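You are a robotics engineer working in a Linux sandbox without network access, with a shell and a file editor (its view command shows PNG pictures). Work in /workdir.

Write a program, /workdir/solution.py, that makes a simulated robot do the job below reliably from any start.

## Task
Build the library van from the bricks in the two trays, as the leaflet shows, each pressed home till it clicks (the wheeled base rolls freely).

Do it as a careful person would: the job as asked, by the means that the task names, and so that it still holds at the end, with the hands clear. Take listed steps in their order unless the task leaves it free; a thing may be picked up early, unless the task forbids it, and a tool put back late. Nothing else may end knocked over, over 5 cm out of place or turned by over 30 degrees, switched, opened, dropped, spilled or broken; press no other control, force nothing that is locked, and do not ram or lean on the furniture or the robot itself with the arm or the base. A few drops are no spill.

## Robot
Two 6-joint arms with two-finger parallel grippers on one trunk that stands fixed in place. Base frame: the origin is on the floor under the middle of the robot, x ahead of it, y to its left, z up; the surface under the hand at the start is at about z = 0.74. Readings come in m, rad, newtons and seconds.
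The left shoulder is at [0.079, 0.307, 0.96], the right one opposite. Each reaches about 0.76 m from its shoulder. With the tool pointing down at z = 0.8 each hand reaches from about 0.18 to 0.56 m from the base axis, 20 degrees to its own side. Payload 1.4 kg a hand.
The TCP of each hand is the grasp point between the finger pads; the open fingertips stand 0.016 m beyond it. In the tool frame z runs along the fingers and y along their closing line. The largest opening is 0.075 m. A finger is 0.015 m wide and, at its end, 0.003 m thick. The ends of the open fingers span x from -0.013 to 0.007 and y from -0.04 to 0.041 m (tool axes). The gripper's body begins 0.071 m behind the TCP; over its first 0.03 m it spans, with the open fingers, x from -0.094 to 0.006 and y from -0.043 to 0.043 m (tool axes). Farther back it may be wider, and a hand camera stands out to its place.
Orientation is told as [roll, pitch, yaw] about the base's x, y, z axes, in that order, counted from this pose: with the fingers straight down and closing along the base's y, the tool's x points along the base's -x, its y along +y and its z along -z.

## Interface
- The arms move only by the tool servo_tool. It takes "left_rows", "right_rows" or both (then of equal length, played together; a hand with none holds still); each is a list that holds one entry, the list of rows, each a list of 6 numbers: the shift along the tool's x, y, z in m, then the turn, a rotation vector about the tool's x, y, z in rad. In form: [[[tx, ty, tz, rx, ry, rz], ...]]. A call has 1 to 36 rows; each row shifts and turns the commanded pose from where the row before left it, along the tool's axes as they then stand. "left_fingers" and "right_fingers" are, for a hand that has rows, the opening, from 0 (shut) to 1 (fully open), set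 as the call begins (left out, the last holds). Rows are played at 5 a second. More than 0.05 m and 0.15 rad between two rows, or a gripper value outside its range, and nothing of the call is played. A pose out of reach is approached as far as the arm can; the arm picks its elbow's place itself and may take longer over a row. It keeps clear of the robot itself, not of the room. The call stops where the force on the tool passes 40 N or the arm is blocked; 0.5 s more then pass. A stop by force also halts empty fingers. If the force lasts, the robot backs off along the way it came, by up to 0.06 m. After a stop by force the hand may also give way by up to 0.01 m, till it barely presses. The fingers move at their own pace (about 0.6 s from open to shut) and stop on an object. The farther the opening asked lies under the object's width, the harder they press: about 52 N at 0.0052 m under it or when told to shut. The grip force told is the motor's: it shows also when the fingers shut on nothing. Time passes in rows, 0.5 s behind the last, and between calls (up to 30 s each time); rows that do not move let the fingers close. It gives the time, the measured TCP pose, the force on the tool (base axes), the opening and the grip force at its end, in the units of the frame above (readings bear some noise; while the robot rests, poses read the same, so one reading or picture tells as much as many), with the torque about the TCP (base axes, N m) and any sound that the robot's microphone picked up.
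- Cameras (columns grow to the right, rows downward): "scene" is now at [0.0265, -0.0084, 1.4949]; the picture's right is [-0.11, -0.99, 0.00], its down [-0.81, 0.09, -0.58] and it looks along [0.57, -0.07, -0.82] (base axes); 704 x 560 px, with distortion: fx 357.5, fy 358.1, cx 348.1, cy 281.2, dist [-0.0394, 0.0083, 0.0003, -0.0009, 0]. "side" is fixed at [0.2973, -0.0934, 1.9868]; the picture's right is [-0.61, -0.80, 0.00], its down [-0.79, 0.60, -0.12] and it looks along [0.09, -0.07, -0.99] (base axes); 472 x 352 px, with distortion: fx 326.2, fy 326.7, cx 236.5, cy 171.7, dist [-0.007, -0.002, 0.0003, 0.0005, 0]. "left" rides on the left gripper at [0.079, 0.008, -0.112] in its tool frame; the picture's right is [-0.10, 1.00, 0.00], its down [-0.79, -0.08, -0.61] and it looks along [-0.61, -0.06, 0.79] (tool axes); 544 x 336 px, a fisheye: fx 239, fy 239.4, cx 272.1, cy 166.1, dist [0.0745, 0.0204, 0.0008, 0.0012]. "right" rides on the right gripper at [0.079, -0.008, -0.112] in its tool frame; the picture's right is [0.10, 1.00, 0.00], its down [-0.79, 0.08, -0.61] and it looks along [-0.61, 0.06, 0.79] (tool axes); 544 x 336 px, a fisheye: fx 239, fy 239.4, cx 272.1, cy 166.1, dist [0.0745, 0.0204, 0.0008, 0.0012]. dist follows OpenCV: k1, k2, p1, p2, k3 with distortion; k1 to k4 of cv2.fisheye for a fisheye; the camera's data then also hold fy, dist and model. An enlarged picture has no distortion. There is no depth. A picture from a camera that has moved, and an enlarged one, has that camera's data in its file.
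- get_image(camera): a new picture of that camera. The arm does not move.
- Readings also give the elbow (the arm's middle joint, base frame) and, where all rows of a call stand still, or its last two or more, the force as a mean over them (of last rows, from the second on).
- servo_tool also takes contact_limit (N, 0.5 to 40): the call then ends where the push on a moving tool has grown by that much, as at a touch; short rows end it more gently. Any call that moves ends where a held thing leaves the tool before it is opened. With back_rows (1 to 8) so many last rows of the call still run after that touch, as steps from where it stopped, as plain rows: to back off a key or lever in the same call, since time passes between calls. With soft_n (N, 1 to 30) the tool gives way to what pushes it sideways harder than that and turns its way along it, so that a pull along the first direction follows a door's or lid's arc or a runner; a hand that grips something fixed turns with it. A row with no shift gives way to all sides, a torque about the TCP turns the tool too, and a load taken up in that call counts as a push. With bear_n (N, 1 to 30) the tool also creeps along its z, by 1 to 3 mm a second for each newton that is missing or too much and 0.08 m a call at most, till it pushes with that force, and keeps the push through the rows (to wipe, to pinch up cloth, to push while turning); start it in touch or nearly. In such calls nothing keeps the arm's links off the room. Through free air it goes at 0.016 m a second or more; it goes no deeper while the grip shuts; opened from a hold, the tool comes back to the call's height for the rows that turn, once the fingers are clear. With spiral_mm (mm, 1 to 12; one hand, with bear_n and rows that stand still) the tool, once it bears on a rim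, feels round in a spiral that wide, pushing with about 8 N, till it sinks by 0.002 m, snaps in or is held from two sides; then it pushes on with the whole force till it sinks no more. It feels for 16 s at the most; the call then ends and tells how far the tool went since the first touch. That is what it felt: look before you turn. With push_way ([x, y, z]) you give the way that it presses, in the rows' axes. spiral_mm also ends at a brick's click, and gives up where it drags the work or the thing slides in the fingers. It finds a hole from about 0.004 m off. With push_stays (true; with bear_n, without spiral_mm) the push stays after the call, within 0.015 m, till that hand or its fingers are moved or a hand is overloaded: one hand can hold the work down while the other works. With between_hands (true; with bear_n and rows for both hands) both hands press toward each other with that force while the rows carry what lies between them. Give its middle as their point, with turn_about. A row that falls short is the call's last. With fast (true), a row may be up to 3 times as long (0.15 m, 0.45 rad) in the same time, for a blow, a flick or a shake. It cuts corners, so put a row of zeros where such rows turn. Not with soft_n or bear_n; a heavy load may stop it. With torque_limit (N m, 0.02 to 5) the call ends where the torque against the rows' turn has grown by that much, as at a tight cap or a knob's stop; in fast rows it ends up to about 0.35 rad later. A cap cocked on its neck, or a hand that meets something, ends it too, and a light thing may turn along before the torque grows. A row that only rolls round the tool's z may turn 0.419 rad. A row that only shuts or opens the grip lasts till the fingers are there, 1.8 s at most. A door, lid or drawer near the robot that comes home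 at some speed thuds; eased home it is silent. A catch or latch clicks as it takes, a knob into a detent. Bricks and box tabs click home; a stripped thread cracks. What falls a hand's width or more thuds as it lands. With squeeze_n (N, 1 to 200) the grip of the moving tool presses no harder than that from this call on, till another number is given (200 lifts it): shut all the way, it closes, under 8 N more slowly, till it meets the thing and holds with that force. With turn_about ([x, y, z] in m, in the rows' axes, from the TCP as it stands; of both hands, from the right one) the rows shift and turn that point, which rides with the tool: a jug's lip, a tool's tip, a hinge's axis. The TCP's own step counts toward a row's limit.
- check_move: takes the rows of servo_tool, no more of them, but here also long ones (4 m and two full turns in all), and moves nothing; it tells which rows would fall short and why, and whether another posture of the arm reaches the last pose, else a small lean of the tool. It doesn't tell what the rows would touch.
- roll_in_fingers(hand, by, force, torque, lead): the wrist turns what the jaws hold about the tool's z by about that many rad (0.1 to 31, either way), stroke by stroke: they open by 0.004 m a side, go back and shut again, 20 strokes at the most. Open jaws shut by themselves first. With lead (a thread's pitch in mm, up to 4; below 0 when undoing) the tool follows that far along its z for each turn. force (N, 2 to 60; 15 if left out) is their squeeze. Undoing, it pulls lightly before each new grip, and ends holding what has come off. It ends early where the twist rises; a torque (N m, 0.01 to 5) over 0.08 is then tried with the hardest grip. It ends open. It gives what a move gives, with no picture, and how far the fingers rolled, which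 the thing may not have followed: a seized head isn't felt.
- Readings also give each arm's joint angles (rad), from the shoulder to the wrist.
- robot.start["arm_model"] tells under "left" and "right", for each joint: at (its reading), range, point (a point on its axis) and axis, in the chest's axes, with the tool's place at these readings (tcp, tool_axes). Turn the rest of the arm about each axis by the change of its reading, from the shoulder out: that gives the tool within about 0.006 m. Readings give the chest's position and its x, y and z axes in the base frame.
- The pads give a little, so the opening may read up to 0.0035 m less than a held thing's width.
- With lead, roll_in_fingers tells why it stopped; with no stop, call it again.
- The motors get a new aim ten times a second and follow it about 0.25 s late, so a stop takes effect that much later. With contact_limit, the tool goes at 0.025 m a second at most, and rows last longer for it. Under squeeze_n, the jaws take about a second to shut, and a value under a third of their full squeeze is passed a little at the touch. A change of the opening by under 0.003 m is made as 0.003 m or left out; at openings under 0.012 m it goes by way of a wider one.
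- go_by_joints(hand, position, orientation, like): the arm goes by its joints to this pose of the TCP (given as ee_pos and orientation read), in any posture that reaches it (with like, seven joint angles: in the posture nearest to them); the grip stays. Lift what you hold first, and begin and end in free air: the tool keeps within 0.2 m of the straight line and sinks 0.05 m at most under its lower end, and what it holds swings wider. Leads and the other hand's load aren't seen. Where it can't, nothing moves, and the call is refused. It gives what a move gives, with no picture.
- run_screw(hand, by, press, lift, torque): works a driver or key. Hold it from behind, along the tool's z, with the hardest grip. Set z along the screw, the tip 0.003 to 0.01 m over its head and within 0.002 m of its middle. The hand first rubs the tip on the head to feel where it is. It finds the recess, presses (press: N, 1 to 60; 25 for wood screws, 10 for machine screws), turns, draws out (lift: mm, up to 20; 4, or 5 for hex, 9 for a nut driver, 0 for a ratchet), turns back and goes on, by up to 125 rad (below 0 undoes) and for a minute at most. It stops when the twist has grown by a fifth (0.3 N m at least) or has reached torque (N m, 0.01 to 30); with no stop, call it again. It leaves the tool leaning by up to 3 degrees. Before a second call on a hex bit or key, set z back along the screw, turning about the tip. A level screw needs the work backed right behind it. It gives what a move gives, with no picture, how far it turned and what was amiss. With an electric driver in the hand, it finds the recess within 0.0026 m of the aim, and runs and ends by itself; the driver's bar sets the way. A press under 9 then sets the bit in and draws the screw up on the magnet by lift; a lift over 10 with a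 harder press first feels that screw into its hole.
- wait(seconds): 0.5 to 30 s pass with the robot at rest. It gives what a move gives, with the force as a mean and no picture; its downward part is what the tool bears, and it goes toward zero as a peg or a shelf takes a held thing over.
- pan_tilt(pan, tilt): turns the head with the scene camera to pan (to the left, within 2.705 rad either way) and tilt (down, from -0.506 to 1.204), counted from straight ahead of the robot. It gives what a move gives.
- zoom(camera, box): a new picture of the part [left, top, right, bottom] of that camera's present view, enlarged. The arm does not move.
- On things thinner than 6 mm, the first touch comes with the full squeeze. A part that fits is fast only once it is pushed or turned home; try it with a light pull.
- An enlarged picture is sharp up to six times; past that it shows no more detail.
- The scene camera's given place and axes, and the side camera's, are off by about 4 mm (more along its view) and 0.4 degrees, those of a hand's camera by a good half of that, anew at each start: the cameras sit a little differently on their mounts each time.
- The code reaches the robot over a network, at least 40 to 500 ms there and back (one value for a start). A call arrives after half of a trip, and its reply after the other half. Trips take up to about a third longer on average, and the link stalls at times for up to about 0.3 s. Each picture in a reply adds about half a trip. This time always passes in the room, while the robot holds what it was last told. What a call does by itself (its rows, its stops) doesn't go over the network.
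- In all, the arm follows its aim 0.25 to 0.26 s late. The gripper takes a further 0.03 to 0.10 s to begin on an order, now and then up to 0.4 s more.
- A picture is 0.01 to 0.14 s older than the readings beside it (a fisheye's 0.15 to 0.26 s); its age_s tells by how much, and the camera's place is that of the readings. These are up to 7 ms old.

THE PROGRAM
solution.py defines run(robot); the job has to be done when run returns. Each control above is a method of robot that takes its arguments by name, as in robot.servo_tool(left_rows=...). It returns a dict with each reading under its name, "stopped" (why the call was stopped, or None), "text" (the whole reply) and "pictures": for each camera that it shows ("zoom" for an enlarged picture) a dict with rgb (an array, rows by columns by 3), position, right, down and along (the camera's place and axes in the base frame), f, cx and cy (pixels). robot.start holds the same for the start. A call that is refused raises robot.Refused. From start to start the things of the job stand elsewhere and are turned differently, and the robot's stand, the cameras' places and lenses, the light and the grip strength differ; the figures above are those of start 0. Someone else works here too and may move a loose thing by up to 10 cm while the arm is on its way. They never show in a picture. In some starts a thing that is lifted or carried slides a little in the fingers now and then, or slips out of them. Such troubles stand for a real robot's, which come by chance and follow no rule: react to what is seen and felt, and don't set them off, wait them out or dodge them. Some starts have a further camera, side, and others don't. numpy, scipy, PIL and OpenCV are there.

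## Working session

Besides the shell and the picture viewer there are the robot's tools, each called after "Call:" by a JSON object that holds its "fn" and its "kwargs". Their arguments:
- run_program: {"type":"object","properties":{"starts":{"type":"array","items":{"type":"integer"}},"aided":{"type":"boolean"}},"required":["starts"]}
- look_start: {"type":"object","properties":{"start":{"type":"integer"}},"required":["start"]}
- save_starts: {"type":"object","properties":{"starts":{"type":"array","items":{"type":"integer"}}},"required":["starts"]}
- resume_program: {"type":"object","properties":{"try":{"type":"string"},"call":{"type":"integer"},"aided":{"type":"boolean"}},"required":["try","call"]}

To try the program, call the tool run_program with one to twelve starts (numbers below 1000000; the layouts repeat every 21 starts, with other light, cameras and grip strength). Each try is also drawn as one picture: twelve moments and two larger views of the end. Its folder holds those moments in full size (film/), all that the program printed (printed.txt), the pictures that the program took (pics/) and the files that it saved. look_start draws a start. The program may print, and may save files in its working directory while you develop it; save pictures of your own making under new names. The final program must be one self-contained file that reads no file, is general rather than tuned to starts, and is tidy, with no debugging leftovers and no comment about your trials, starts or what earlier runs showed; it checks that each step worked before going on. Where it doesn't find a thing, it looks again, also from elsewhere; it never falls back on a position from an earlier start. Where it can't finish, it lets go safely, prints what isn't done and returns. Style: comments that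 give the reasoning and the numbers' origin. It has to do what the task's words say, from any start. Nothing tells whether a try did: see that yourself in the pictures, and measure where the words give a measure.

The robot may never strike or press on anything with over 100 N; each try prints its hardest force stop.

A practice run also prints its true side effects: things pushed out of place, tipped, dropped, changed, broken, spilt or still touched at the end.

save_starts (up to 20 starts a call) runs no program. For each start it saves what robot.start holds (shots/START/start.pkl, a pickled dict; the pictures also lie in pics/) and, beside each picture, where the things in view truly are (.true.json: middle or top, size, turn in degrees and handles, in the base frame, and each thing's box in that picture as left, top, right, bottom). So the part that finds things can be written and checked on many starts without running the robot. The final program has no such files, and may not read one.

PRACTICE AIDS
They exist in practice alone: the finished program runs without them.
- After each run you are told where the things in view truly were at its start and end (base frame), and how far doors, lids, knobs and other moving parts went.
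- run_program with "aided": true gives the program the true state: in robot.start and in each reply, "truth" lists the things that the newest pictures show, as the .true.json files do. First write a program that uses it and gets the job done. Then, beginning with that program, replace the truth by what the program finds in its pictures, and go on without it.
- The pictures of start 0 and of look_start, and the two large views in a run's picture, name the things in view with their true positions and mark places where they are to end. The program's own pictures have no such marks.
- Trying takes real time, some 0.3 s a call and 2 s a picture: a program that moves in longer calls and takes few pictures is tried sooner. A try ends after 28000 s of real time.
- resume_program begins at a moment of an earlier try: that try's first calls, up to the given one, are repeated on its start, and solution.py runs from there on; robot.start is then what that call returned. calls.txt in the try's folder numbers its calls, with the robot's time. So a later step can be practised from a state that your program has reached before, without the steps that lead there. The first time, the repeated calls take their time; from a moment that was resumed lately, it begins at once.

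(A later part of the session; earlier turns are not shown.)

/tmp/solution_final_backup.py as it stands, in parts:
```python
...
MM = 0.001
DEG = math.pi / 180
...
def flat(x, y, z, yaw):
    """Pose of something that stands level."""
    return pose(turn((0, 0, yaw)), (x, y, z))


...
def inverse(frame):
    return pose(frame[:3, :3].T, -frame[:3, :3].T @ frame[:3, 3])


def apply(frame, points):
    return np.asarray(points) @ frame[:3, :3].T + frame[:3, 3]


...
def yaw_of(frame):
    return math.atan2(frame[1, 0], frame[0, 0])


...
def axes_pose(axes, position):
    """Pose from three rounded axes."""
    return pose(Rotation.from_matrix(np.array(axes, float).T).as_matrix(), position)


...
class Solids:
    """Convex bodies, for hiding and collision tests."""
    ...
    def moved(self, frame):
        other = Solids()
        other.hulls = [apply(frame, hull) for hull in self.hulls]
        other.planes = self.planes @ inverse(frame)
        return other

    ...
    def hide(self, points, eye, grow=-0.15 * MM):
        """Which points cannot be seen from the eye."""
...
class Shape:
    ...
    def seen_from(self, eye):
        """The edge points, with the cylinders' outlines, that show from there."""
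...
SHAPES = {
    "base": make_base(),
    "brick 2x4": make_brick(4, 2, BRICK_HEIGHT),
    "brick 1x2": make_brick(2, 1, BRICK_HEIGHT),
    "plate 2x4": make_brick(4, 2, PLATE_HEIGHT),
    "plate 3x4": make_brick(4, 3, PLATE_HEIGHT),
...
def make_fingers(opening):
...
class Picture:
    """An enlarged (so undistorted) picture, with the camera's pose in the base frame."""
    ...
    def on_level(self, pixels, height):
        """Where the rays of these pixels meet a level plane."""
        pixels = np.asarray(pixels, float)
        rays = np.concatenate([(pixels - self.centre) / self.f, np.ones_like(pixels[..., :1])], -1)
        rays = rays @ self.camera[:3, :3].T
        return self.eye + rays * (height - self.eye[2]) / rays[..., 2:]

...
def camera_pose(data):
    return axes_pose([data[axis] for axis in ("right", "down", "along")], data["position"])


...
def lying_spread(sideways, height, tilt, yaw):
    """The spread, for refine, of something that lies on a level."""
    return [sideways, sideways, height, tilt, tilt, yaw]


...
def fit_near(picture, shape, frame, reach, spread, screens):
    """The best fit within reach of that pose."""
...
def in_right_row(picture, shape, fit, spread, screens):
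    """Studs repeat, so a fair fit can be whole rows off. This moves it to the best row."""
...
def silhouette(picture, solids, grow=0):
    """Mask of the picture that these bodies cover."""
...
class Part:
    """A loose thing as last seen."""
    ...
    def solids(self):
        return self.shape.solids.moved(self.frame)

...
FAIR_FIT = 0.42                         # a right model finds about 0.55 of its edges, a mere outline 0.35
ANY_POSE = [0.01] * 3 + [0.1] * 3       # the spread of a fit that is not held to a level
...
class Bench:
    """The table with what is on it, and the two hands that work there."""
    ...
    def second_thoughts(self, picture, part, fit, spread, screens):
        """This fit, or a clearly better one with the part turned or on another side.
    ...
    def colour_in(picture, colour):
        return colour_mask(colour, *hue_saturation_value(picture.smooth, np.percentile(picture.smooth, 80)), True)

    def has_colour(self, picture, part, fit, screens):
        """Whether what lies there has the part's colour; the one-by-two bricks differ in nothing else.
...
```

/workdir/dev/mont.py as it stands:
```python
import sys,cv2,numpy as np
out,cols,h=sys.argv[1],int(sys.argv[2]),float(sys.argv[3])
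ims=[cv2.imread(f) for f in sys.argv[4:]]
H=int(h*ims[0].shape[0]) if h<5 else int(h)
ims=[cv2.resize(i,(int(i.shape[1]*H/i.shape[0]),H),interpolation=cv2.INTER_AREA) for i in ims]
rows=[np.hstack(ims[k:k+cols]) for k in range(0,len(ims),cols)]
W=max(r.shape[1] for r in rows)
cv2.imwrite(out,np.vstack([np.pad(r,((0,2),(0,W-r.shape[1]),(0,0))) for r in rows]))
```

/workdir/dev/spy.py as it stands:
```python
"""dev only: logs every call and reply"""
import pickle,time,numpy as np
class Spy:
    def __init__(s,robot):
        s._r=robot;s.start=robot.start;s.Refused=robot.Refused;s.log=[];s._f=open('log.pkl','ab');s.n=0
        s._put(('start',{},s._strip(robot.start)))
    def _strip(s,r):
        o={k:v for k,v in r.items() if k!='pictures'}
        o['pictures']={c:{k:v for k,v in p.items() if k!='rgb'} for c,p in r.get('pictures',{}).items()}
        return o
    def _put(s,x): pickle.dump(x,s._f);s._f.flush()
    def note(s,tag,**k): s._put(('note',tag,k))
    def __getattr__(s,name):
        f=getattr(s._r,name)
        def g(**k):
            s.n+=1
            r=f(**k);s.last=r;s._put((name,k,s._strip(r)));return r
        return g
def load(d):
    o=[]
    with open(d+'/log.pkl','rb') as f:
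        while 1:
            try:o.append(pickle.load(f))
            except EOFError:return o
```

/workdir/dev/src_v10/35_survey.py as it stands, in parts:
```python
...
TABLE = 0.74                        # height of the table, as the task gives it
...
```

```bash
cd /workdir && sed -n 200,300p src/35_survey.py; cat > dev/t60.py <<'E'
import sys,json; sys.path.insert(0,'/workdir/dev')
from lib import *
from PIL import Image
d='/workdir/runs/053_start158/pics/'
def data(n):
    j=json.load(open(d+f'{n}_zoom.json')); j['rgb']=np.array(Image.open(d+f'{n}_zoom.png').convert('RGB')); return j
mount=axes_pose([[-0.10,1.00,0.00],[-0.79,-0.08,-0.61],[-0.61,-0.06,0.79]],[0.079,0.008,-0.112])
sh=SHAPES['brick 1x2']
p=Picture(data(369),camera_pose(data(369)))
best=None
for h in (-.02,-.01,0,.01,.02,.03):
  for yaw in range(0,180,10):
    c=p.on_level(np.array([215,290.]),TABLE+h+0.015)
    f=fit_near(p,sh,flat(c[0],c[1],TABLE+h,yaw*DEG),0.006,ANY_POSE,None)
    if best is None or f.score>best.score: best=f
print(best.score,best.frame)
flatf=flat(*best.frame[:2,3],TABLE,yaw_of(best.frame)); C=flatf@inverse(best.frame)
import pickle; pickle.dump((C,flatf),open('/tmp/c158.pkl','wb'))
E
python dev/t60.py
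```

```text
def silhouette(picture, solids, grow=0):
    """Mask of the picture that these bodies cover."""
    mask = np.zeros(picture.rgb.shape[:2], np.uint8)
    for hull in solids.hulls:
        outline = cv2.convexHull(np.rint(picture.project(hull)[0].clip(-2e4, 2e4)).astype(np.int32))
        cv2.fillConvexPoly(mask, outline, 1)
        if grow:
            cv2.polylines(mask, [outline], True, 1, 2 * grow)
    return mask > 0


class Part:
    """A loose thing as last seen."""

    def __init__(self, colour, kind, frame=np.eye(4), shape=None):
        self.colour, self.kind, self.frame, self.shape = colour, kind, frame, shape or SHAPES[kind]
        self.evidence = 0.0     # how clearly the picture in which it was found showed it
        self.seen_as = None     # what ties a hand's sightings of it together

    def __str__(self):
        return f"{self.colour} {self.kind}"

    @property
    def middle(self):
        return apply(self.frame, self.shape.middle)

    @property
    def solids(self):
        return self.shape.solids.moved(self.frame)

    @property
    def rest(self):
        return self.shape.rest_at(self.frame)

    @property
    def bottom(self):
        return apply(self.frame, self.shape.corners)[:, 2].min()

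    @property
    def perched(self):
        """Whether it lies on the van."""
        return self.bottom > TABLE + DECK_BOTTOM

    @property
    def up(self):
        """The normal of its uppermost side."""
        return self.frame[:3, :3] @ self.shape.rests[self.rest][2, :3]

    @property
    def leaning(self):
        """Whether it leans on something, such as a tray's rim."""
        return self.up[2] < math.cos(8 * DEG)

    def overlaps(self, other):
        inner = box_points(self.shape.middle + (self.shape.box.hulls[0] - self.shape.middle) * 0.75, 5 * MM)
        space = other.shape.bodies if other.kind == "base" else other.shape.box     # with a window's opening
        return space.distance(apply(inverse(other.frame) @ self.frame, inner)).min() < -MM

    def on_each_side(self):
        return [Part(self.colour, self.kind, rest, self.shape) for rest in self.shape.rests]


def distinct_yaws(model):
    """The yaws that differ to the eye, as closely as the part's size needs."""
    span = 360 // len(symmetries(model.kind)) if model.shape is SHAPES[model.kind] else 360
    if abs(model.frame[2, 2]) < 0.9:    # half a turn gives what lying on the opposite side would
        span = max(span, 180)
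    size = max(model.shape.high - model.shape.low)
    return np.arange(0, span, 15 if size < 0.025 else 9 if size < 0.05 else 6 if size < 0.1 else 4) * DEG


def matches_near(picture, mask, models, pixel, reach, level, screens=None):
    """Parts like these models (which give a kind and how it lies) around a pixel of their colour's mask.

    level gives the height of what lies under a point.
    """
    near = picture.on_level(pixel, TABLE + 0.015)
    hidden = False if screens is None else silhouette(picture, screens)
    for model in models:
        shape = model.shape
        lying = shape.set_on(level(near), model.frame)
        middle = apply(lying, shape.middle)
        spot = picture.on_level(pixel, middle[2])
        guesses = [flat(*spot, yaw) @ shift(*-middle) @ lying for yaw in distinct_yaws(model)]
        for _, guess in search(picture, shape, guesses, reach, cell=1.3 * MM)[:3]:
            guess = shape.set_on(level(apply(guess, shape.middle)), guess)
            fit = refine(picture, shape, guess, lying_spread(0.01, *picture.level_spread, 0.2), 2.5 * MM, screens)
            part = Part(model.colour, model.kind, fit.frame, shape)
            inside = silhouette(picture, part.solids)
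            if fit.count and inside.any():
                part.evidence = evidence_of(fit, (mask | hidden)[inside].mean(), model.colour in HUES)
                yield part


def best_set(candidates, wanted):
    """Of these candidates, those with most evidence that neither overlap nor are more than is wanted."""
    distinct = []
    for part in sorted(candidates, key=lambda part: -part.evidence):
        if not any(other.kind == part.kind and np.linalg.norm(other.middle - part.middle) < 5 * MM
                   for other in distinct):
            distinct.append(part)
0.543997665406656 [[ 0.893 -0.449 -0.035  0.405]
 [ 0.449  0.893 -0.012 -0.065]
 [ 0.037 -0.005  0.999  0.742]
 [ 0.     0.     0.     1.   ]]
```

```bash
cd /workdir && cat > dev/t61.py <<'E'
import sys,json,pickle; sys.path.insert(0,'/workdir/dev')
from lib import *
from PIL import Image
d='/workdir/runs/053_start158/pics/'
def data(n):
    j=json.load(open(d+f'{n}_zoom.json')); j['rgb']=np.array(Image.open(d+f'{n}_zoom.png').convert('RGB')); return j
mount=axes_pose([[-0.10,1.00,0.00],[-0.79,-0.08,-0.61],[-0.61,-0.06,0.79]],[0.079,0.008,-0.112])
C,f0=pickle.load(open('/tmp/c158.pkl','rb'))
b=Bench.__new__(Bench); b.van=Part('black','base',flat(.2,-.4,TABLE,0)); b.dropped=set()
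part=Part('red','brick 1x2',f0); ims=[]
for n,reach in ((371,5*MM),(372,.04),(374,5*MM),(375,.04),(377,5*MM)):
    cam=C@camera_pose(data(n)); p=Picture(data(n),cam); tool=cam@inverse(mount)
    screens=make_fingers(0.046).solids.moved(tool)
    spread=lying_spread(0.005, 0.005, 0.02, 0.1)
    fit=fit_near(p,part.shape,part.frame,reach,spread,screens)
    if reach>8*MM:
        fit=in_right_row(p,part.shape,fit,spread,screens)
        if fit.score<FAIR_FIT: fit=b.second_thoughts(p,part,fit,spread,screens)
    inside,hidden=silhouette(p,part.shape.bodies.moved(fit.frame)),silhouette(p,screens)
    ok=fit.score>.25 and b.has_colour(p,part,fit,screens)
    print(n,'score %.2f count %.0f'%(fit.score,fit.count),'inside',inside.sum(),'hidden',(inside&hidden).sum(),'red',(inside&~hidden&b.colour_in(p,'red')).sum(),'accepted',ok,'moved mm',(fit.frame-part.frame)[:3,3]*1e3)
    im=p.rgb[:,:,::-1].copy(); im[inside]=im[inside]//2+np.array([0,100,0],np.uint8); ims.append(im)
    if ok: part.frame=fit.frame
cv2.imwrite('/tmp/m.png',cv2.resize(np.hstack(ims),None,fx=.65,fy=.65))
E
python dev/t61.py
```

```text
371 score 0.01 count 139 inside 47094 hidden 0 red 0 accepted False moved mm [ 6.354  0.401 -4.882]
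372 score 0.29 count 23 inside 18755 hidden 16204 red 0 accepted True moved mm [-42.716  -8.565  35.549]
374 score 0.06 count 139 inside 55121 hidden 0 red 0 accepted False moved mm [-4.167 -0.973  5.093]
375 score 0.38 count 132 inside 15345 hidden 630 red 0 accepted False moved mm [-33.802 -20.751  -1.509]
377 score 0.16 count 23 inside 9172 hidden 1866 red 0 accepted False moved mm [3.7   2.529 1.289]
```

View /tmp/m.png

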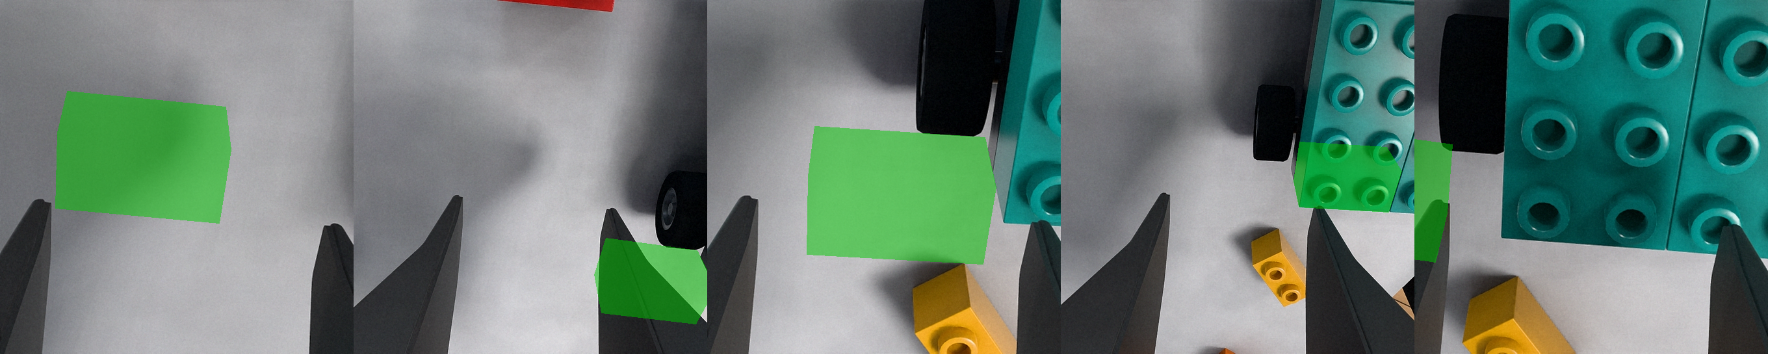

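```bash
cd /workdir && grep -h "TROUBLE" runs/0{28,29,31,32,33,35,36,43}_*/notes.txt | sed 's/^[0-9]* //' | sed -E 's/(teal|red|blue|green|yellow|purple|orange|white) (brick|plate|window|slope|round) [0-9]x[0-9]/PART/; s/row [0-9]+/row N/; s/left|right/S/g' | cut -c1-110 | sort | uniq -c | sort -rn | head -30
cat > dev/t62.py <<'E'
import sys,json,pickle,glob; sys.path.insert(0,'/workdir/dev')
from lib import *
import spy
rows=[]
for d in sorted(glob.glob('/workdir/runs/03[1-6]_*')+glob.glob('/workdir/runs/04[3-9]_*')+glob.glob('/workdir/runs/05[01]_*')):
    K=[]
    try:
        with open(d+'/keep.pkl','rb') as f:
            while 1:
                try:K.append(pickle.load(f))
                except EOFError:break
    except Exception as e: continue
    for k in K:
        if k['tag']!='locate' or len(k['keep'])!=7: continue
        colour,kind,frame,reach,rough,hulls,m=k['keep']
        if kind=='base' or kind not in SHAPES: continue
        sh=SHAPES[kind];fit=k['frames'][0];eye=k['camera'][:3,3]
        e=sh.seen_from(apply(inverse(fit),eye))[::5]
        vis=1-Solids(hulls).hide(apply(fit,e[:,:3]),eye,grow=.7*MM).mean()
        a,b=Part(colour,kind,frame),Part(colour,kind,fit)
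        rows.append((d.split('/')[-1],k['n'],colour+' '+kind,k['k']['score'],reach,rough,vis,(b.bottom-a.bottom)*1e3,np.linalg.norm((a.middle-b.middle)[:2])*1e3,a.perched))
pickle.dump(rows,open('/tmp/loc.pkl','wb'))
ok=[r for r in rows if r[3]>.25];print(len(rows),len(ok))
print('vis pct',np.percentile([r[6] for r in ok],[0,.1,.5,1,5,50]))
f=lambda r:'%s %d %s s=%.2f reach=%.3f rough=%d vis=%.2f dz=%.0f dxy=%.0f perched=%d'%r
for r in sorted(ok,key=lambda r:r[6])[:25]: print(f(r))
print()
for r in sorted([r for r in ok if not r[5]],key=lambda r:-abs(r[7]))[:30]: print(f(r))
print()
for r in sorted([r for r in ok if r[5]],key=lambda r:-abs(r[7]))[:5]: print(f(r))
E
time python dev/t62.py
```

```text
     45 TROUBLE what=the PART is not in the fingers
     37 TROUBLE what=the PART is not where it was
     21 TROUBLE what=the PART lies otherwise than was thought
     18 TROUBLE what=the black base is not where it was
     18 TROUBLE what=the PART has to be taken in another way
     13 TROUBLE what=the van is not to be seen
      7 TROUBLE what=no hand can take the PART
      5 TROUBLE what=the fingers have met something on their way to the PART
      5 TROUBLE what=the black base cannot be moved out of the way
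      5 TROUBLE what=the S arm was stopped: stopped in row N (S hand): the force on the tool passed its limit at 43 N 
      5 TROUBLE what=the PART does not find its studs
      4 TROUBLE what=there is no room to set the PART down
      4 TROUBLE what=the S hand does not get to the PART
      4 TROUBLE what=the S arm was stopped: stopped in row N (S hand): the held thing S the tool; the commanded pose i
      3 TROUBLE what=the S arm was stopped: stopped in row N (S hand): the force on the tool passed its limit at 40 N 
      2 TROUBLE what=the black base is not in the fingers
      2 TROUBLE what=the black base does not sit in the fingers as it should
      2 TROUBLE what=the S arm was stopped: stopped in row N (S hand): the force on the tool passed its limit at 42 N 
      2 TROUBLE what=the S arm does not reach that far
      2 TROUBLE what=the PART or the van is not where it was
      1 TROUBLE what=the fingertips did not bear on the PART at (2.5, 0)
      1 TROUBLE what=the fingers missed the PART
      1 TROUBLE what=the S hand does not get to the black base
      1 TROUBLE what=the S arm was stopped: stopped in row N (S hand): the force on the tool passed its limit at 48 N 
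      1 TROUBLE what=the S arm was stopped: stopped in row N (S hand): the force on the tool passed its limit at 46 N 
      1 TROUBLE what=the S arm was stopped: stopped in row N (S hand): the force on the tool passed its limit at 44 N 
      1 TROUBLE what=the S arm was stopped: stopped in row N (S hand): the force on the tool passed its limit at 41 N 
      1 TROUBLE what=the PART has slid too far in the fingers
      1 TROUBLE what=the PART does not sit in the fingers as it should
      1 TROUBLE what=the PART cannot be moved out of the way
5990 5908
vis pct [0.235 0.469 0.866 0.933 1.    1.   ]
043_start136 1021 white window 1x2 s=0.60 reach=0.040 rough=0 vis=0.24 dz=13 dxy=53 perched=0
043_start143 639 green brick 1x2 s=0.26 reach=0.040 rough=0 vis=0.34 dz=-33 dxy=14 perched=0
048_start143 772 green brick 1x2 s=0.67 reach=0.015 rough=0 vis=0.40 dz=-1 dxy=45 perched=0
043_start143 654 green brick 1x2 s=0.34 reach=0.040 rough=0 vis=0.41 dz=-46 dxy=10 perched=0
031_start64 228 teal plate 2x4 s=0.46 reach=0.005 rough=0 vis=0.44 dz=-0 dxy=1 perched=0
031_start64 230 teal plate 2x4 s=0.49 reach=0.005 rough=0 vis=0.44 dz=-0 dxy=0 perched=0
031_start64 226 teal plate 2x4 s=0.50 reach=0.015 rough=0 vis=0.47 dz=0 dxy=1 perched=0
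043_start143 361 teal slope 2x4 s=0.60 reach=0.005 rough=0 vis=0.57 dz=0 dxy=3 perched=0
043_start143 363 teal slope 2x4 s=0.57 reach=0.005 rough=0 vis=0.59 dz=-0 dxy=0 perched=0
043_start143 365 teal slope 2x4 s=0.57 reach=0.005 rough=0 vis=0.59 dz=0 dxy=0 perched=0
043_start143 359 teal slope 2x4 s=0.60 reach=0.015 rough=0 vis=0.63 dz=1 dxy=5 perched=0
032_start103 737 white window 1x2 s=0.63 reach=0.015 rough=0 vis=0.68 dz=1 dxy=2 perched=0
043_start142 321 teal slope 2x4 s=0.47 reach=0.009 rough=0 vis=0.74 dz=-1 dxy=2 perched=0
032_start103 741 white window 1x2 s=0.50 reach=0.005 rough=0 vis=0.76 dz=-2 dxy=1 perched=0
032_start103 743 white window 1x2 s=0.50 reach=0.005 rough=0 vis=0.76 dz=1 dxy=1 perched=0
031_start64 183 teal brick 2x4 s=0.30 reach=0.009 rough=0 vis=0.76 dz=2 dxy=34 perched=0
035_start129 307 red brick 1x2 s=0.58 reach=0.005 rough=0 vis=0.81 dz=1 dxy=3 perched=0
035_start129 309 red brick 1x2 s=0.57 reach=0.005 rough=0 vis=0.81 dz=0 dxy=1 perched=0
035_start129 311 red brick 1x2 s=0.55 reach=0.005 rough=0 vis=0.81 dz=-0 dxy=0 perched=0
043_start140 895 purple brick 1x2 s=0.61 reach=0.005 rough=0 vis=0.83 dz=0 dxy=3 perched=0
043_start140 897 purple brick 1x2 s=0.59 reach=0.005 rough=0 vis=0.83 dz=-0 dxy=0 perched=0
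032_start103 739 white window 1x2 s=0.49 reach=0.005 rough=0 vis=0.84 dz=1 dxy=2 perched=0
031_start71 197 teal brick 2x4 s=0.51 reach=0.005 rough=0 vis=0.85 dz=-0 dxy=2 perched=0
031_start71 201 teal brick 2x4 s=0.52 reach=0.005 rough=0 vis=0.85 dz=-0 dxy=1 perched=0
032_start103 1039 teal plate 2x4 s=0.49 reach=0.005 rough=0 vis=0.86 dz=1 dxy=0 perched=0

043_start143 654 green brick 1x2 s=0.34 reach=0.040 rough=0 vis=0.41 dz=-46 dxy=10 perched=0
043_start143 639 green brick 1x2 s=0.26 reach=0.040 rough=0 vis=0.34 dz=-33 dxy=14 perched=0
043_start130 535 red brick 1x2 s=0.60 reach=0.009 rough=0 vis=1.00 dz=25 dxy=6 perched=0
043_start130 538 red brick 1x2 s=0.70 reach=0.015 rough=0 vis=1.00 dz=-14 dxy=12 perched=0
043_start137 52 yellow brick 1x2 s=0.60 reach=0.005 rough=0 vis=1.00 dz=-13 dxy=7 perched=0
043_start130 290 teal brick 2x4 s=0.54 reach=0.015 rough=0 vis=1.00 dz=-13 dxy=2 perched=0
043_start137 50 yellow brick 1x2 s=0.34 reach=0.040 rough=0 vis=1.00 dz=13 dxy=56 perched=0
043_start136 1021 white window 1x2 s=0.60 reach=0.040 rough=0 vis=0.24 dz=13 dxy=53 perched=0
043_start130 499 red brick 1x2 s=0.64 reach=0.015 rough=0 vis=1.00 dz=12 dxy=11 perched=0
043_start130 697 blue brick 1x2 s=0.59 reach=0.015 rough=0 vis=1.00 dz=8 dxy=3 perched=0
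043_start130 334 teal brick 2x4 s=0.55 reach=0.015 rough=0 vis=1.00 dz=7 dxy=2 perched=0
032_start90 138 teal brick 2x4 s=0.52 reach=0.009 rough=0 vis=1.00 dz=6 dxy=1 perched=0
043_start130 520 red brick 1x2 s=0.65 reach=0.015 rough=0 vis=1.00 dz=6 dxy=8 perched=0
043_start143 443 red brick 1x2 s=0.63 reach=0.015 rough=0 vis=1.00 dz=6 dxy=4 perched=0
033_start107 67 teal brick 2x4 s=0.56 reach=0.009 rough=0 vis=1.00 dz=5 dxy=1 perched=0
032_start99 927 teal plate 2x4 s=0.28 reach=0.040 rough=0 vis=1.00 dz=-5 dxy=14 perched=0
049_start143 1093 green brick 1x2 s=0.73 reach=0.015 rough=0 vis=1.00 dz=-5 dxy=5 perched=0
049_start143 849 green brick 1x2 s=0.73 reach=0.015 rough=0 vis=1.00 dz=-5 dxy=6 perched=0
049_start143 1094 green brick 1x2 s=0.74 reach=0.040 rough=0 vis=1.00 dz=-5 dxy=5 perched=0
032_start99 31 teal slope 2x4 s=0.61 reach=0.009 rough=0 vis=1.00 dz=-5 dxy=1 perched=0
043_start129 409 yellow brick 1x2 s=0.53 reach=0.009 rough=0 vis=1.00 dz=-4 dxy=4 perched=0
043_start136 861 white window 1x2 s=0.43 reach=0.015 rough=0 vis=1.00 dz=-4 dxy=0 perched=0
049_start143 886 green brick 1x2 s=0.63 reach=0.015 rough=0 vis=1.00 dz=-4 dxy=5 perched=0
043_start140 386 red brick 1x2 s=0.53 reach=0.015 rough=0 vis=1.00 dz=4 dxy=10 perched=0
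050_start143 835 green brick 1x2 s=0.74 reach=0.015 rough=0 vis=1.00 dz=-4 dxy=5 perched=0
049_start143 887 green brick 1x2 s=0.68 reach=0.040 rough=0 vis=1.00 dz=-4 dxy=5 perched=0
043_start130 585 yellow brick 1x2 s=0.62 reach=0.009 rough=0 vis=1.00 dz=-4 dxy=3 perched=0
032_start94 297 teal slope 2x4 s=0.61 reach=0.009 rough=0 vis=1.00 dz=4 dxy=1 perched=0
035_start134 889 white window 1x4 s=0.52 reach=0.015 rough=0 vis=1.00 dz=4 dxy=3 perched=0
033_start122 121 teal brick 2x4 s=0.56 reach=0.009 rough=0 vis=1.00 dz=-4 dxy=1 perched=0

035_start142 150 teal brick 2x4 s=0.62 reach=0.025 rough=1 vis=1.00 dz=-19 dxy=4 perched=0
043_start130 227 teal brick 2x4 s=0.62 reach=0.025 rough=1 vis=1.00 dz=-14 dxy=11 perched=0
035_start127 442 yellow brick 1x2 s=0.60 reach=0.025 rough=1 vis=1.00 dz=-14 dxy=16 perched=0
043_start127 373 yellow brick 1x2 s=0.61 reach=0.025 rough=1 vis=1.00 dz=-14 dxy=16 perched=0
031_start64 399 yellow brick 1x2 s=0.61 reach=0.025 rough=1 vis=1.00 dz=-11 dxy=3 perched=0
real	0m9.189s
user	0m9.199s
sys	0m0.172s
```

```bash
cd /workdir && python - <<'E'
import pickle
rows=pickle.load(open('/tmp/loc.pkl','rb'))
f=lambda r:'%s %d %s s=%.2f reach=%.3f rough=%d vis=%.2f dz=%.0f dxy=%.0f perched=%d'%r
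for r in sorted([r for r in rows if r[3]>.25 and r[8]>(30 if r[5] else 12)],key=lambda r:r[3]): print(f(r))
print()
for r in sorted([r for r in rows if .25<r[3]<.42 and r[8]<=(30 if r[5] else 12)],key=lambda r:r[3])[:25]: print(f(r))
E
grep -H "TROUBLE what=the black base is not where\|TROUBLE what=the van is not" runs/0{28,29,31,32,33,35,36,43}_*/notes.txt | cut -d: -f1,2 | awk '{print $1,$4,$5,$6,$7}' | sed 's#runs/##; s#/notes.txt##' | tr '\n' ';'
```

```text
031_start71 945 white window 1x4 s=0.25 reach=0.015 rough=0 vis=1.00 dz=4 dxy=31 perched=0
043_start143 639 green brick 1x2 s=0.26 reach=0.040 rough=0 vis=0.34 dz=-33 dxy=14 perched=0
032_start99 927 teal plate 2x4 s=0.28 reach=0.040 rough=0 vis=1.00 dz=-5 dxy=14 perched=0
031_start64 183 teal brick 2x4 s=0.30 reach=0.009 rough=0 vis=0.76 dz=2 dxy=34 perched=0
043_start137 50 yellow brick 1x2 s=0.34 reach=0.040 rough=0 vis=1.00 dz=13 dxy=56 perched=0
043_start134 1356 teal plate 2x4 s=0.34 reach=0.009 rough=0 vis=1.00 dz=-1 dxy=23 perched=0
031_start66 874 white window 1x4 s=0.38 reach=0.009 rough=0 vis=1.00 dz=-1 dxy=28 perched=0
031_start64 185 teal brick 2x4 s=0.39 reach=0.015 rough=0 vis=0.97 dz=-3 dxy=38 perched=0
032_start90 817 white window 1x2 s=0.46 reach=0.015 rough=0 vis=1.00 dz=0 dxy=14 perched=0
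043_start136 439 teal slope 2x4 s=0.53 reach=0.030 rough=0 vis=1.00 dz=-2 dxy=29 perched=0
035_start136 277 teal slope 2x4 s=0.55 reach=0.030 rough=0 vis=1.00 dz=-1 dxy=21 perched=0
032_start90 260 teal brick 2x4 s=0.56 reach=0.030 rough=0 vis=1.00 dz=-1 dxy=23 perched=0
032_start94 267 teal slope 2x4 s=0.57 reach=0.030 rough=0 vis=1.00 dz=-2 dxy=16 perched=0
035_start127 1074 teal plate 2x4 s=0.57 reach=0.015 rough=0 vis=1.00 dz=1 dxy=14 perched=0
043_start136 451 teal slope 2x4 s=0.57 reach=0.030 rough=0 vis=1.00 dz=-2 dxy=17 perched=0
043_start140 570 blue brick 1x2 s=0.59 reach=0.009 rough=0 vis=1.00 dz=0 dxy=18 perched=0
043_start136 1021 white window 1x2 s=0.60 reach=0.040 rough=0 vis=0.24 dz=13 dxy=53 perched=0
035_start130 241 teal slope 2x4 s=0.60 reach=0.040 rough=0 vis=1.00 dz=-1 dxy=59 perched=0
043_start127 190 teal brick 2x4 s=0.60 reach=0.015 rough=0 vis=1.00 dz=-0 dxy=40 perched=0
043_start136 463 teal slope 2x4 s=0.60 reach=0.030 rough=0 vis=1.00 dz=-1 dxy=21 perched=0
032_start96 507 purple brick 1x2 s=0.61 reach=0.040 rough=0 vis=1.00 dz=0 dxy=53 perched=0
043_start134 1337 teal plate 2x4 s=0.61 reach=0.009 rough=0 vis=1.00 dz=-0 dxy=35 perched=0
032_start90 660 purple brick 1x2 s=0.61 reach=0.015 rough=0 vis=1.00 dz=1 dxy=17 perched=0
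035_start136 551 purple brick 1x2 s=0.62 reach=0.030 rough=0 vis=1.00 dz=-2 dxy=24 perched=0
031_start64 187 teal brick 2x4 s=0.62 reach=0.015 rough=0 vis=1.00 dz=-1 dxy=17 perched=0
032_start94 279 teal slope 2x4 s=0.64 reach=0.030 rough=0 vis=1.00 dz=-2 dxy=26 perched=0
035_start129 303 red brick 1x2 s=0.64 reach=0.040 rough=0 vis=1.00 dz=0 dxy=58 perched=0
035_start127 471 yellow brick 1x2 s=0.65 reach=0.015 rough=0 vis=1.00 dz=0 dxy=15 perched=0
031_start67 1096 orange round 1x1 s=0.65 reach=0.015 rough=0 vis=1.00 dz=-1 dxy=27 perched=0
035_start130 307 red brick 1x2 s=0.65 reach=0.015 rough=0 vis=1.00 dz=-2 dxy=16 perched=0
035_start130 391 yellow brick 1x2 s=0.66 reach=0.015 rough=0 vis=1.00 dz=-0 dxy=13 perched=0
031_start73 654 purple brick 1x2 s=0.67 reach=0.009 rough=0 vis=1.00 dz=-1 dxy=18 perched=0
043_start140 1037 white window 1x2 s=0.67 reach=0.009 rough=0 vis=1.00 dz=-2 dxy=29 perched=0
043_start128 174 teal brick 2x4 s=0.67 reach=0.015 rough=0 vis=1.00 dz=1 dxy=46 perched=0
048_start143 772 green brick 1x2 s=0.67 reach=0.015 rough=0 vis=0.40 dz=-1 dxy=45 perched=0
035_start127 541 blue brick 1x2 s=0.68 reach=0.015 rough=0 vis=1.00 dz=-1 dxy=13 perched=0
035_start136 563 purple brick 1x2 s=0.68 reach=0.030 rough=0 vis=1.00 dz=-1 dxy=18 perched=0
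043_start127 394 yellow brick 1x2 s=0.69 reach=0.015 rough=0 vis=1.00 dz=-0 dxy=12 perched=0
043_start127 471 blue brick 1x2 s=0.69 reach=0.015 rough=0 vis=1.00 dz=-1 dxy=14 perched=0
035_start142 167 teal brick 2x4 s=0.70 reach=0.015 rough=0 vis=1.00 dz=-1 dxy=16 perched=0
043_start134 1359 teal plate 2x4 s=0.71 reach=0.015 rough=0 vis=1.00 dz=1 dxy=17 perched=0

035_start134 887 white window 1x4 s=0.27 reach=0.015 rough=0 vis=1.00 dz=-3 dxy=4 perched=0
031_start71 961 white window 1x4 s=0.27 reach=0.015 rough=0 vis=1.00 dz=-4 dxy=3 perched=0
032_start103 855 white window 1x4 s=0.27 reach=0.015 rough=0 vis=1.00 dz=0 dxy=3 perched=0
031_start77 803 white window 1x4 s=0.28 reach=0.005 rough=0 vis=1.00 dz=0 dxy=1 perched=0
032_start103 857 white window 1x4 s=0.29 reach=0.005 rough=0 vis=1.00 dz=-0 dxy=1 perched=0
032_start103 859 white window 1x4 s=0.29 reach=0.005 rough=0 vis=1.00 dz=-0 dxy=1 perched=0
045_start143 1276 green brick 1x2 s=0.30 reach=0.005 rough=0 vis=1.00 dz=-1 dxy=0 perched=0
032_start99 926 teal plate 2x4 s=0.30 reach=0.005 rough=0 vis=1.00 dz=-0 dxy=0 perched=0
032_start99 924 teal plate 2x4 s=0.31 reach=0.005 rough=0 vis=1.00 dz=0 dxy=3 perched=0
045_start143 1274 green brick 1x2 s=0.31 reach=0.005 rough=0 vis=1.00 dz=1 dxy=2 perched=0
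032_start99 930 teal plate 2x4 s=0.32 reach=0.040 rough=0 vis=1.00 dz=-0 dxy=1 perched=0
031_start77 799 white window 1x4 s=0.33 reach=0.005 rough=0 vis=1.00 dz=-0 dxy=3 perched=0
045_start143 1272 green brick 1x2 s=0.34 reach=0.015 rough=0 vis=1.00 dz=-3 dxy=9 perched=0
043_start143 654 green brick 1x2 s=0.34 reach=0.040 rough=0 vis=0.41 dz=-46 dxy=10 perched=0
032_start99 922 teal plate 2x4 s=0.35 reach=0.015 rough=0 vis=1.00 dz=0 dxy=9 perched=0
035_start127 845 white window 1x2 s=0.35 reach=0.005 rough=0 vis=1.00 dz=0 dxy=1 perched=0
043_start127 857 white window 1x2 s=0.35 reach=0.015 rough=0 vis=1.00 dz=1 dxy=2 perched=0
043_start134 773 white window 1x2 s=0.35 reach=0.005 rough=0 vis=1.00 dz=0 dxy=1 perched=0
035_start136 1191 orange round 1x1 s=0.36 reach=0.005 rough=0 vis=1.00 dz=1 dxy=1 perched=0
035_start128 753 white window 1x4 s=0.36 reach=0.009 rough=0 vis=1.00 dz=-0 dxy=1 perched=0
043_start127 861 white window 1x2 s=0.37 reach=0.005 rough=0 vis=1.00 dz=0 dxy=1 perched=0
035_start130 736 white window 1x2 s=0.37 reach=0.005 rough=0 vis=1.00 dz=1 dxy=1 perched=0
032_start94 799 white window 1x2 s=0.37 reach=0.005 rough=0 vis=1.00 dz=1 dxy=1 perched=0
032_start94 880 white window 1x2 s=0.37 reach=0.005 rough=0 vis=1.00 dz=-0 dxy=1 perched=0
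031_start73 1543 orange round 1x1 s=0.38 reach=0.005 rough=0 vis=1.00 dz=0 dxy=2 perched=0
029_start29:269 black base is not;029_start52:980 van is not to;029_start52:989 van is not to;029_start52:998 van is not to;029_start52:1007 van is not to;029_start52:1016 van is not to;029_start56:813 black base is not;029_start56:841 black base is not;029_start56:880 black base is not;029_start56:914 black base is not;029_start56:948 black base is not;029_start58:918 black base is not;029_start61:1180 black base is not;031_start68:72 black base is not;031_start68:86 black base is not;031_start68:100 black base is not;031_start68:114 black base is not;031_start68:128 black base is not;031_start68:142 black base is not;031_start75:350 black base is not;032_start103:1158 black base is not;032_start103:1187 black base is not;032_start103:1242 black base is not;032_start103:1254 van is not to;032_start103:1263 van is not to;032_start103:1272 van is not to;043_start130:1404 van is not to;043_start130:1413 van is not to;043_start130:1422 van is not to;043_start130:1431 van is not to;043_start130:1440 van is not to;
```

```bash
cd /workdir/runs && ls 031_start71/fits/0945.jpg 032_start99/fits/0927.jpg 031_start64/fits/0183.jpg 043_start137/fits/0050.jpg 043_start134/fits/1356.jpg 031_start66/fits/0874.jpg 031_start64/fits/0185.jpg 043_start136/fits/1021.jpg 048_start143/fits/0772.jpg 043_start143/fits/0654.jpg 032_start90/fits/0817.jpg 043_start130/fits/0535.jpg 2>/dev/null > /tmp/l.txt; cat /tmp/l.txt; python ../dev/mont.py /tmp/m.png 4 0.8 $(cat /tmp/l.txt)
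```

```text
031_start64/fits/0183.jpg
031_start64/fits/0185.jpg
031_start66/fits/0874.jpg
031_start71/fits/0945.jpg
032_start90/fits/0817.jpg
032_start99/fits/0927.jpg
043_start130/fits/0535.jpg
043_start134/fits/1356.jpg
043_start136/fits/1021.jpg
043_start137/fits/0050.jpg
043_start143/fits/0654.jpg
048_start143/fits/0772.jpg
```

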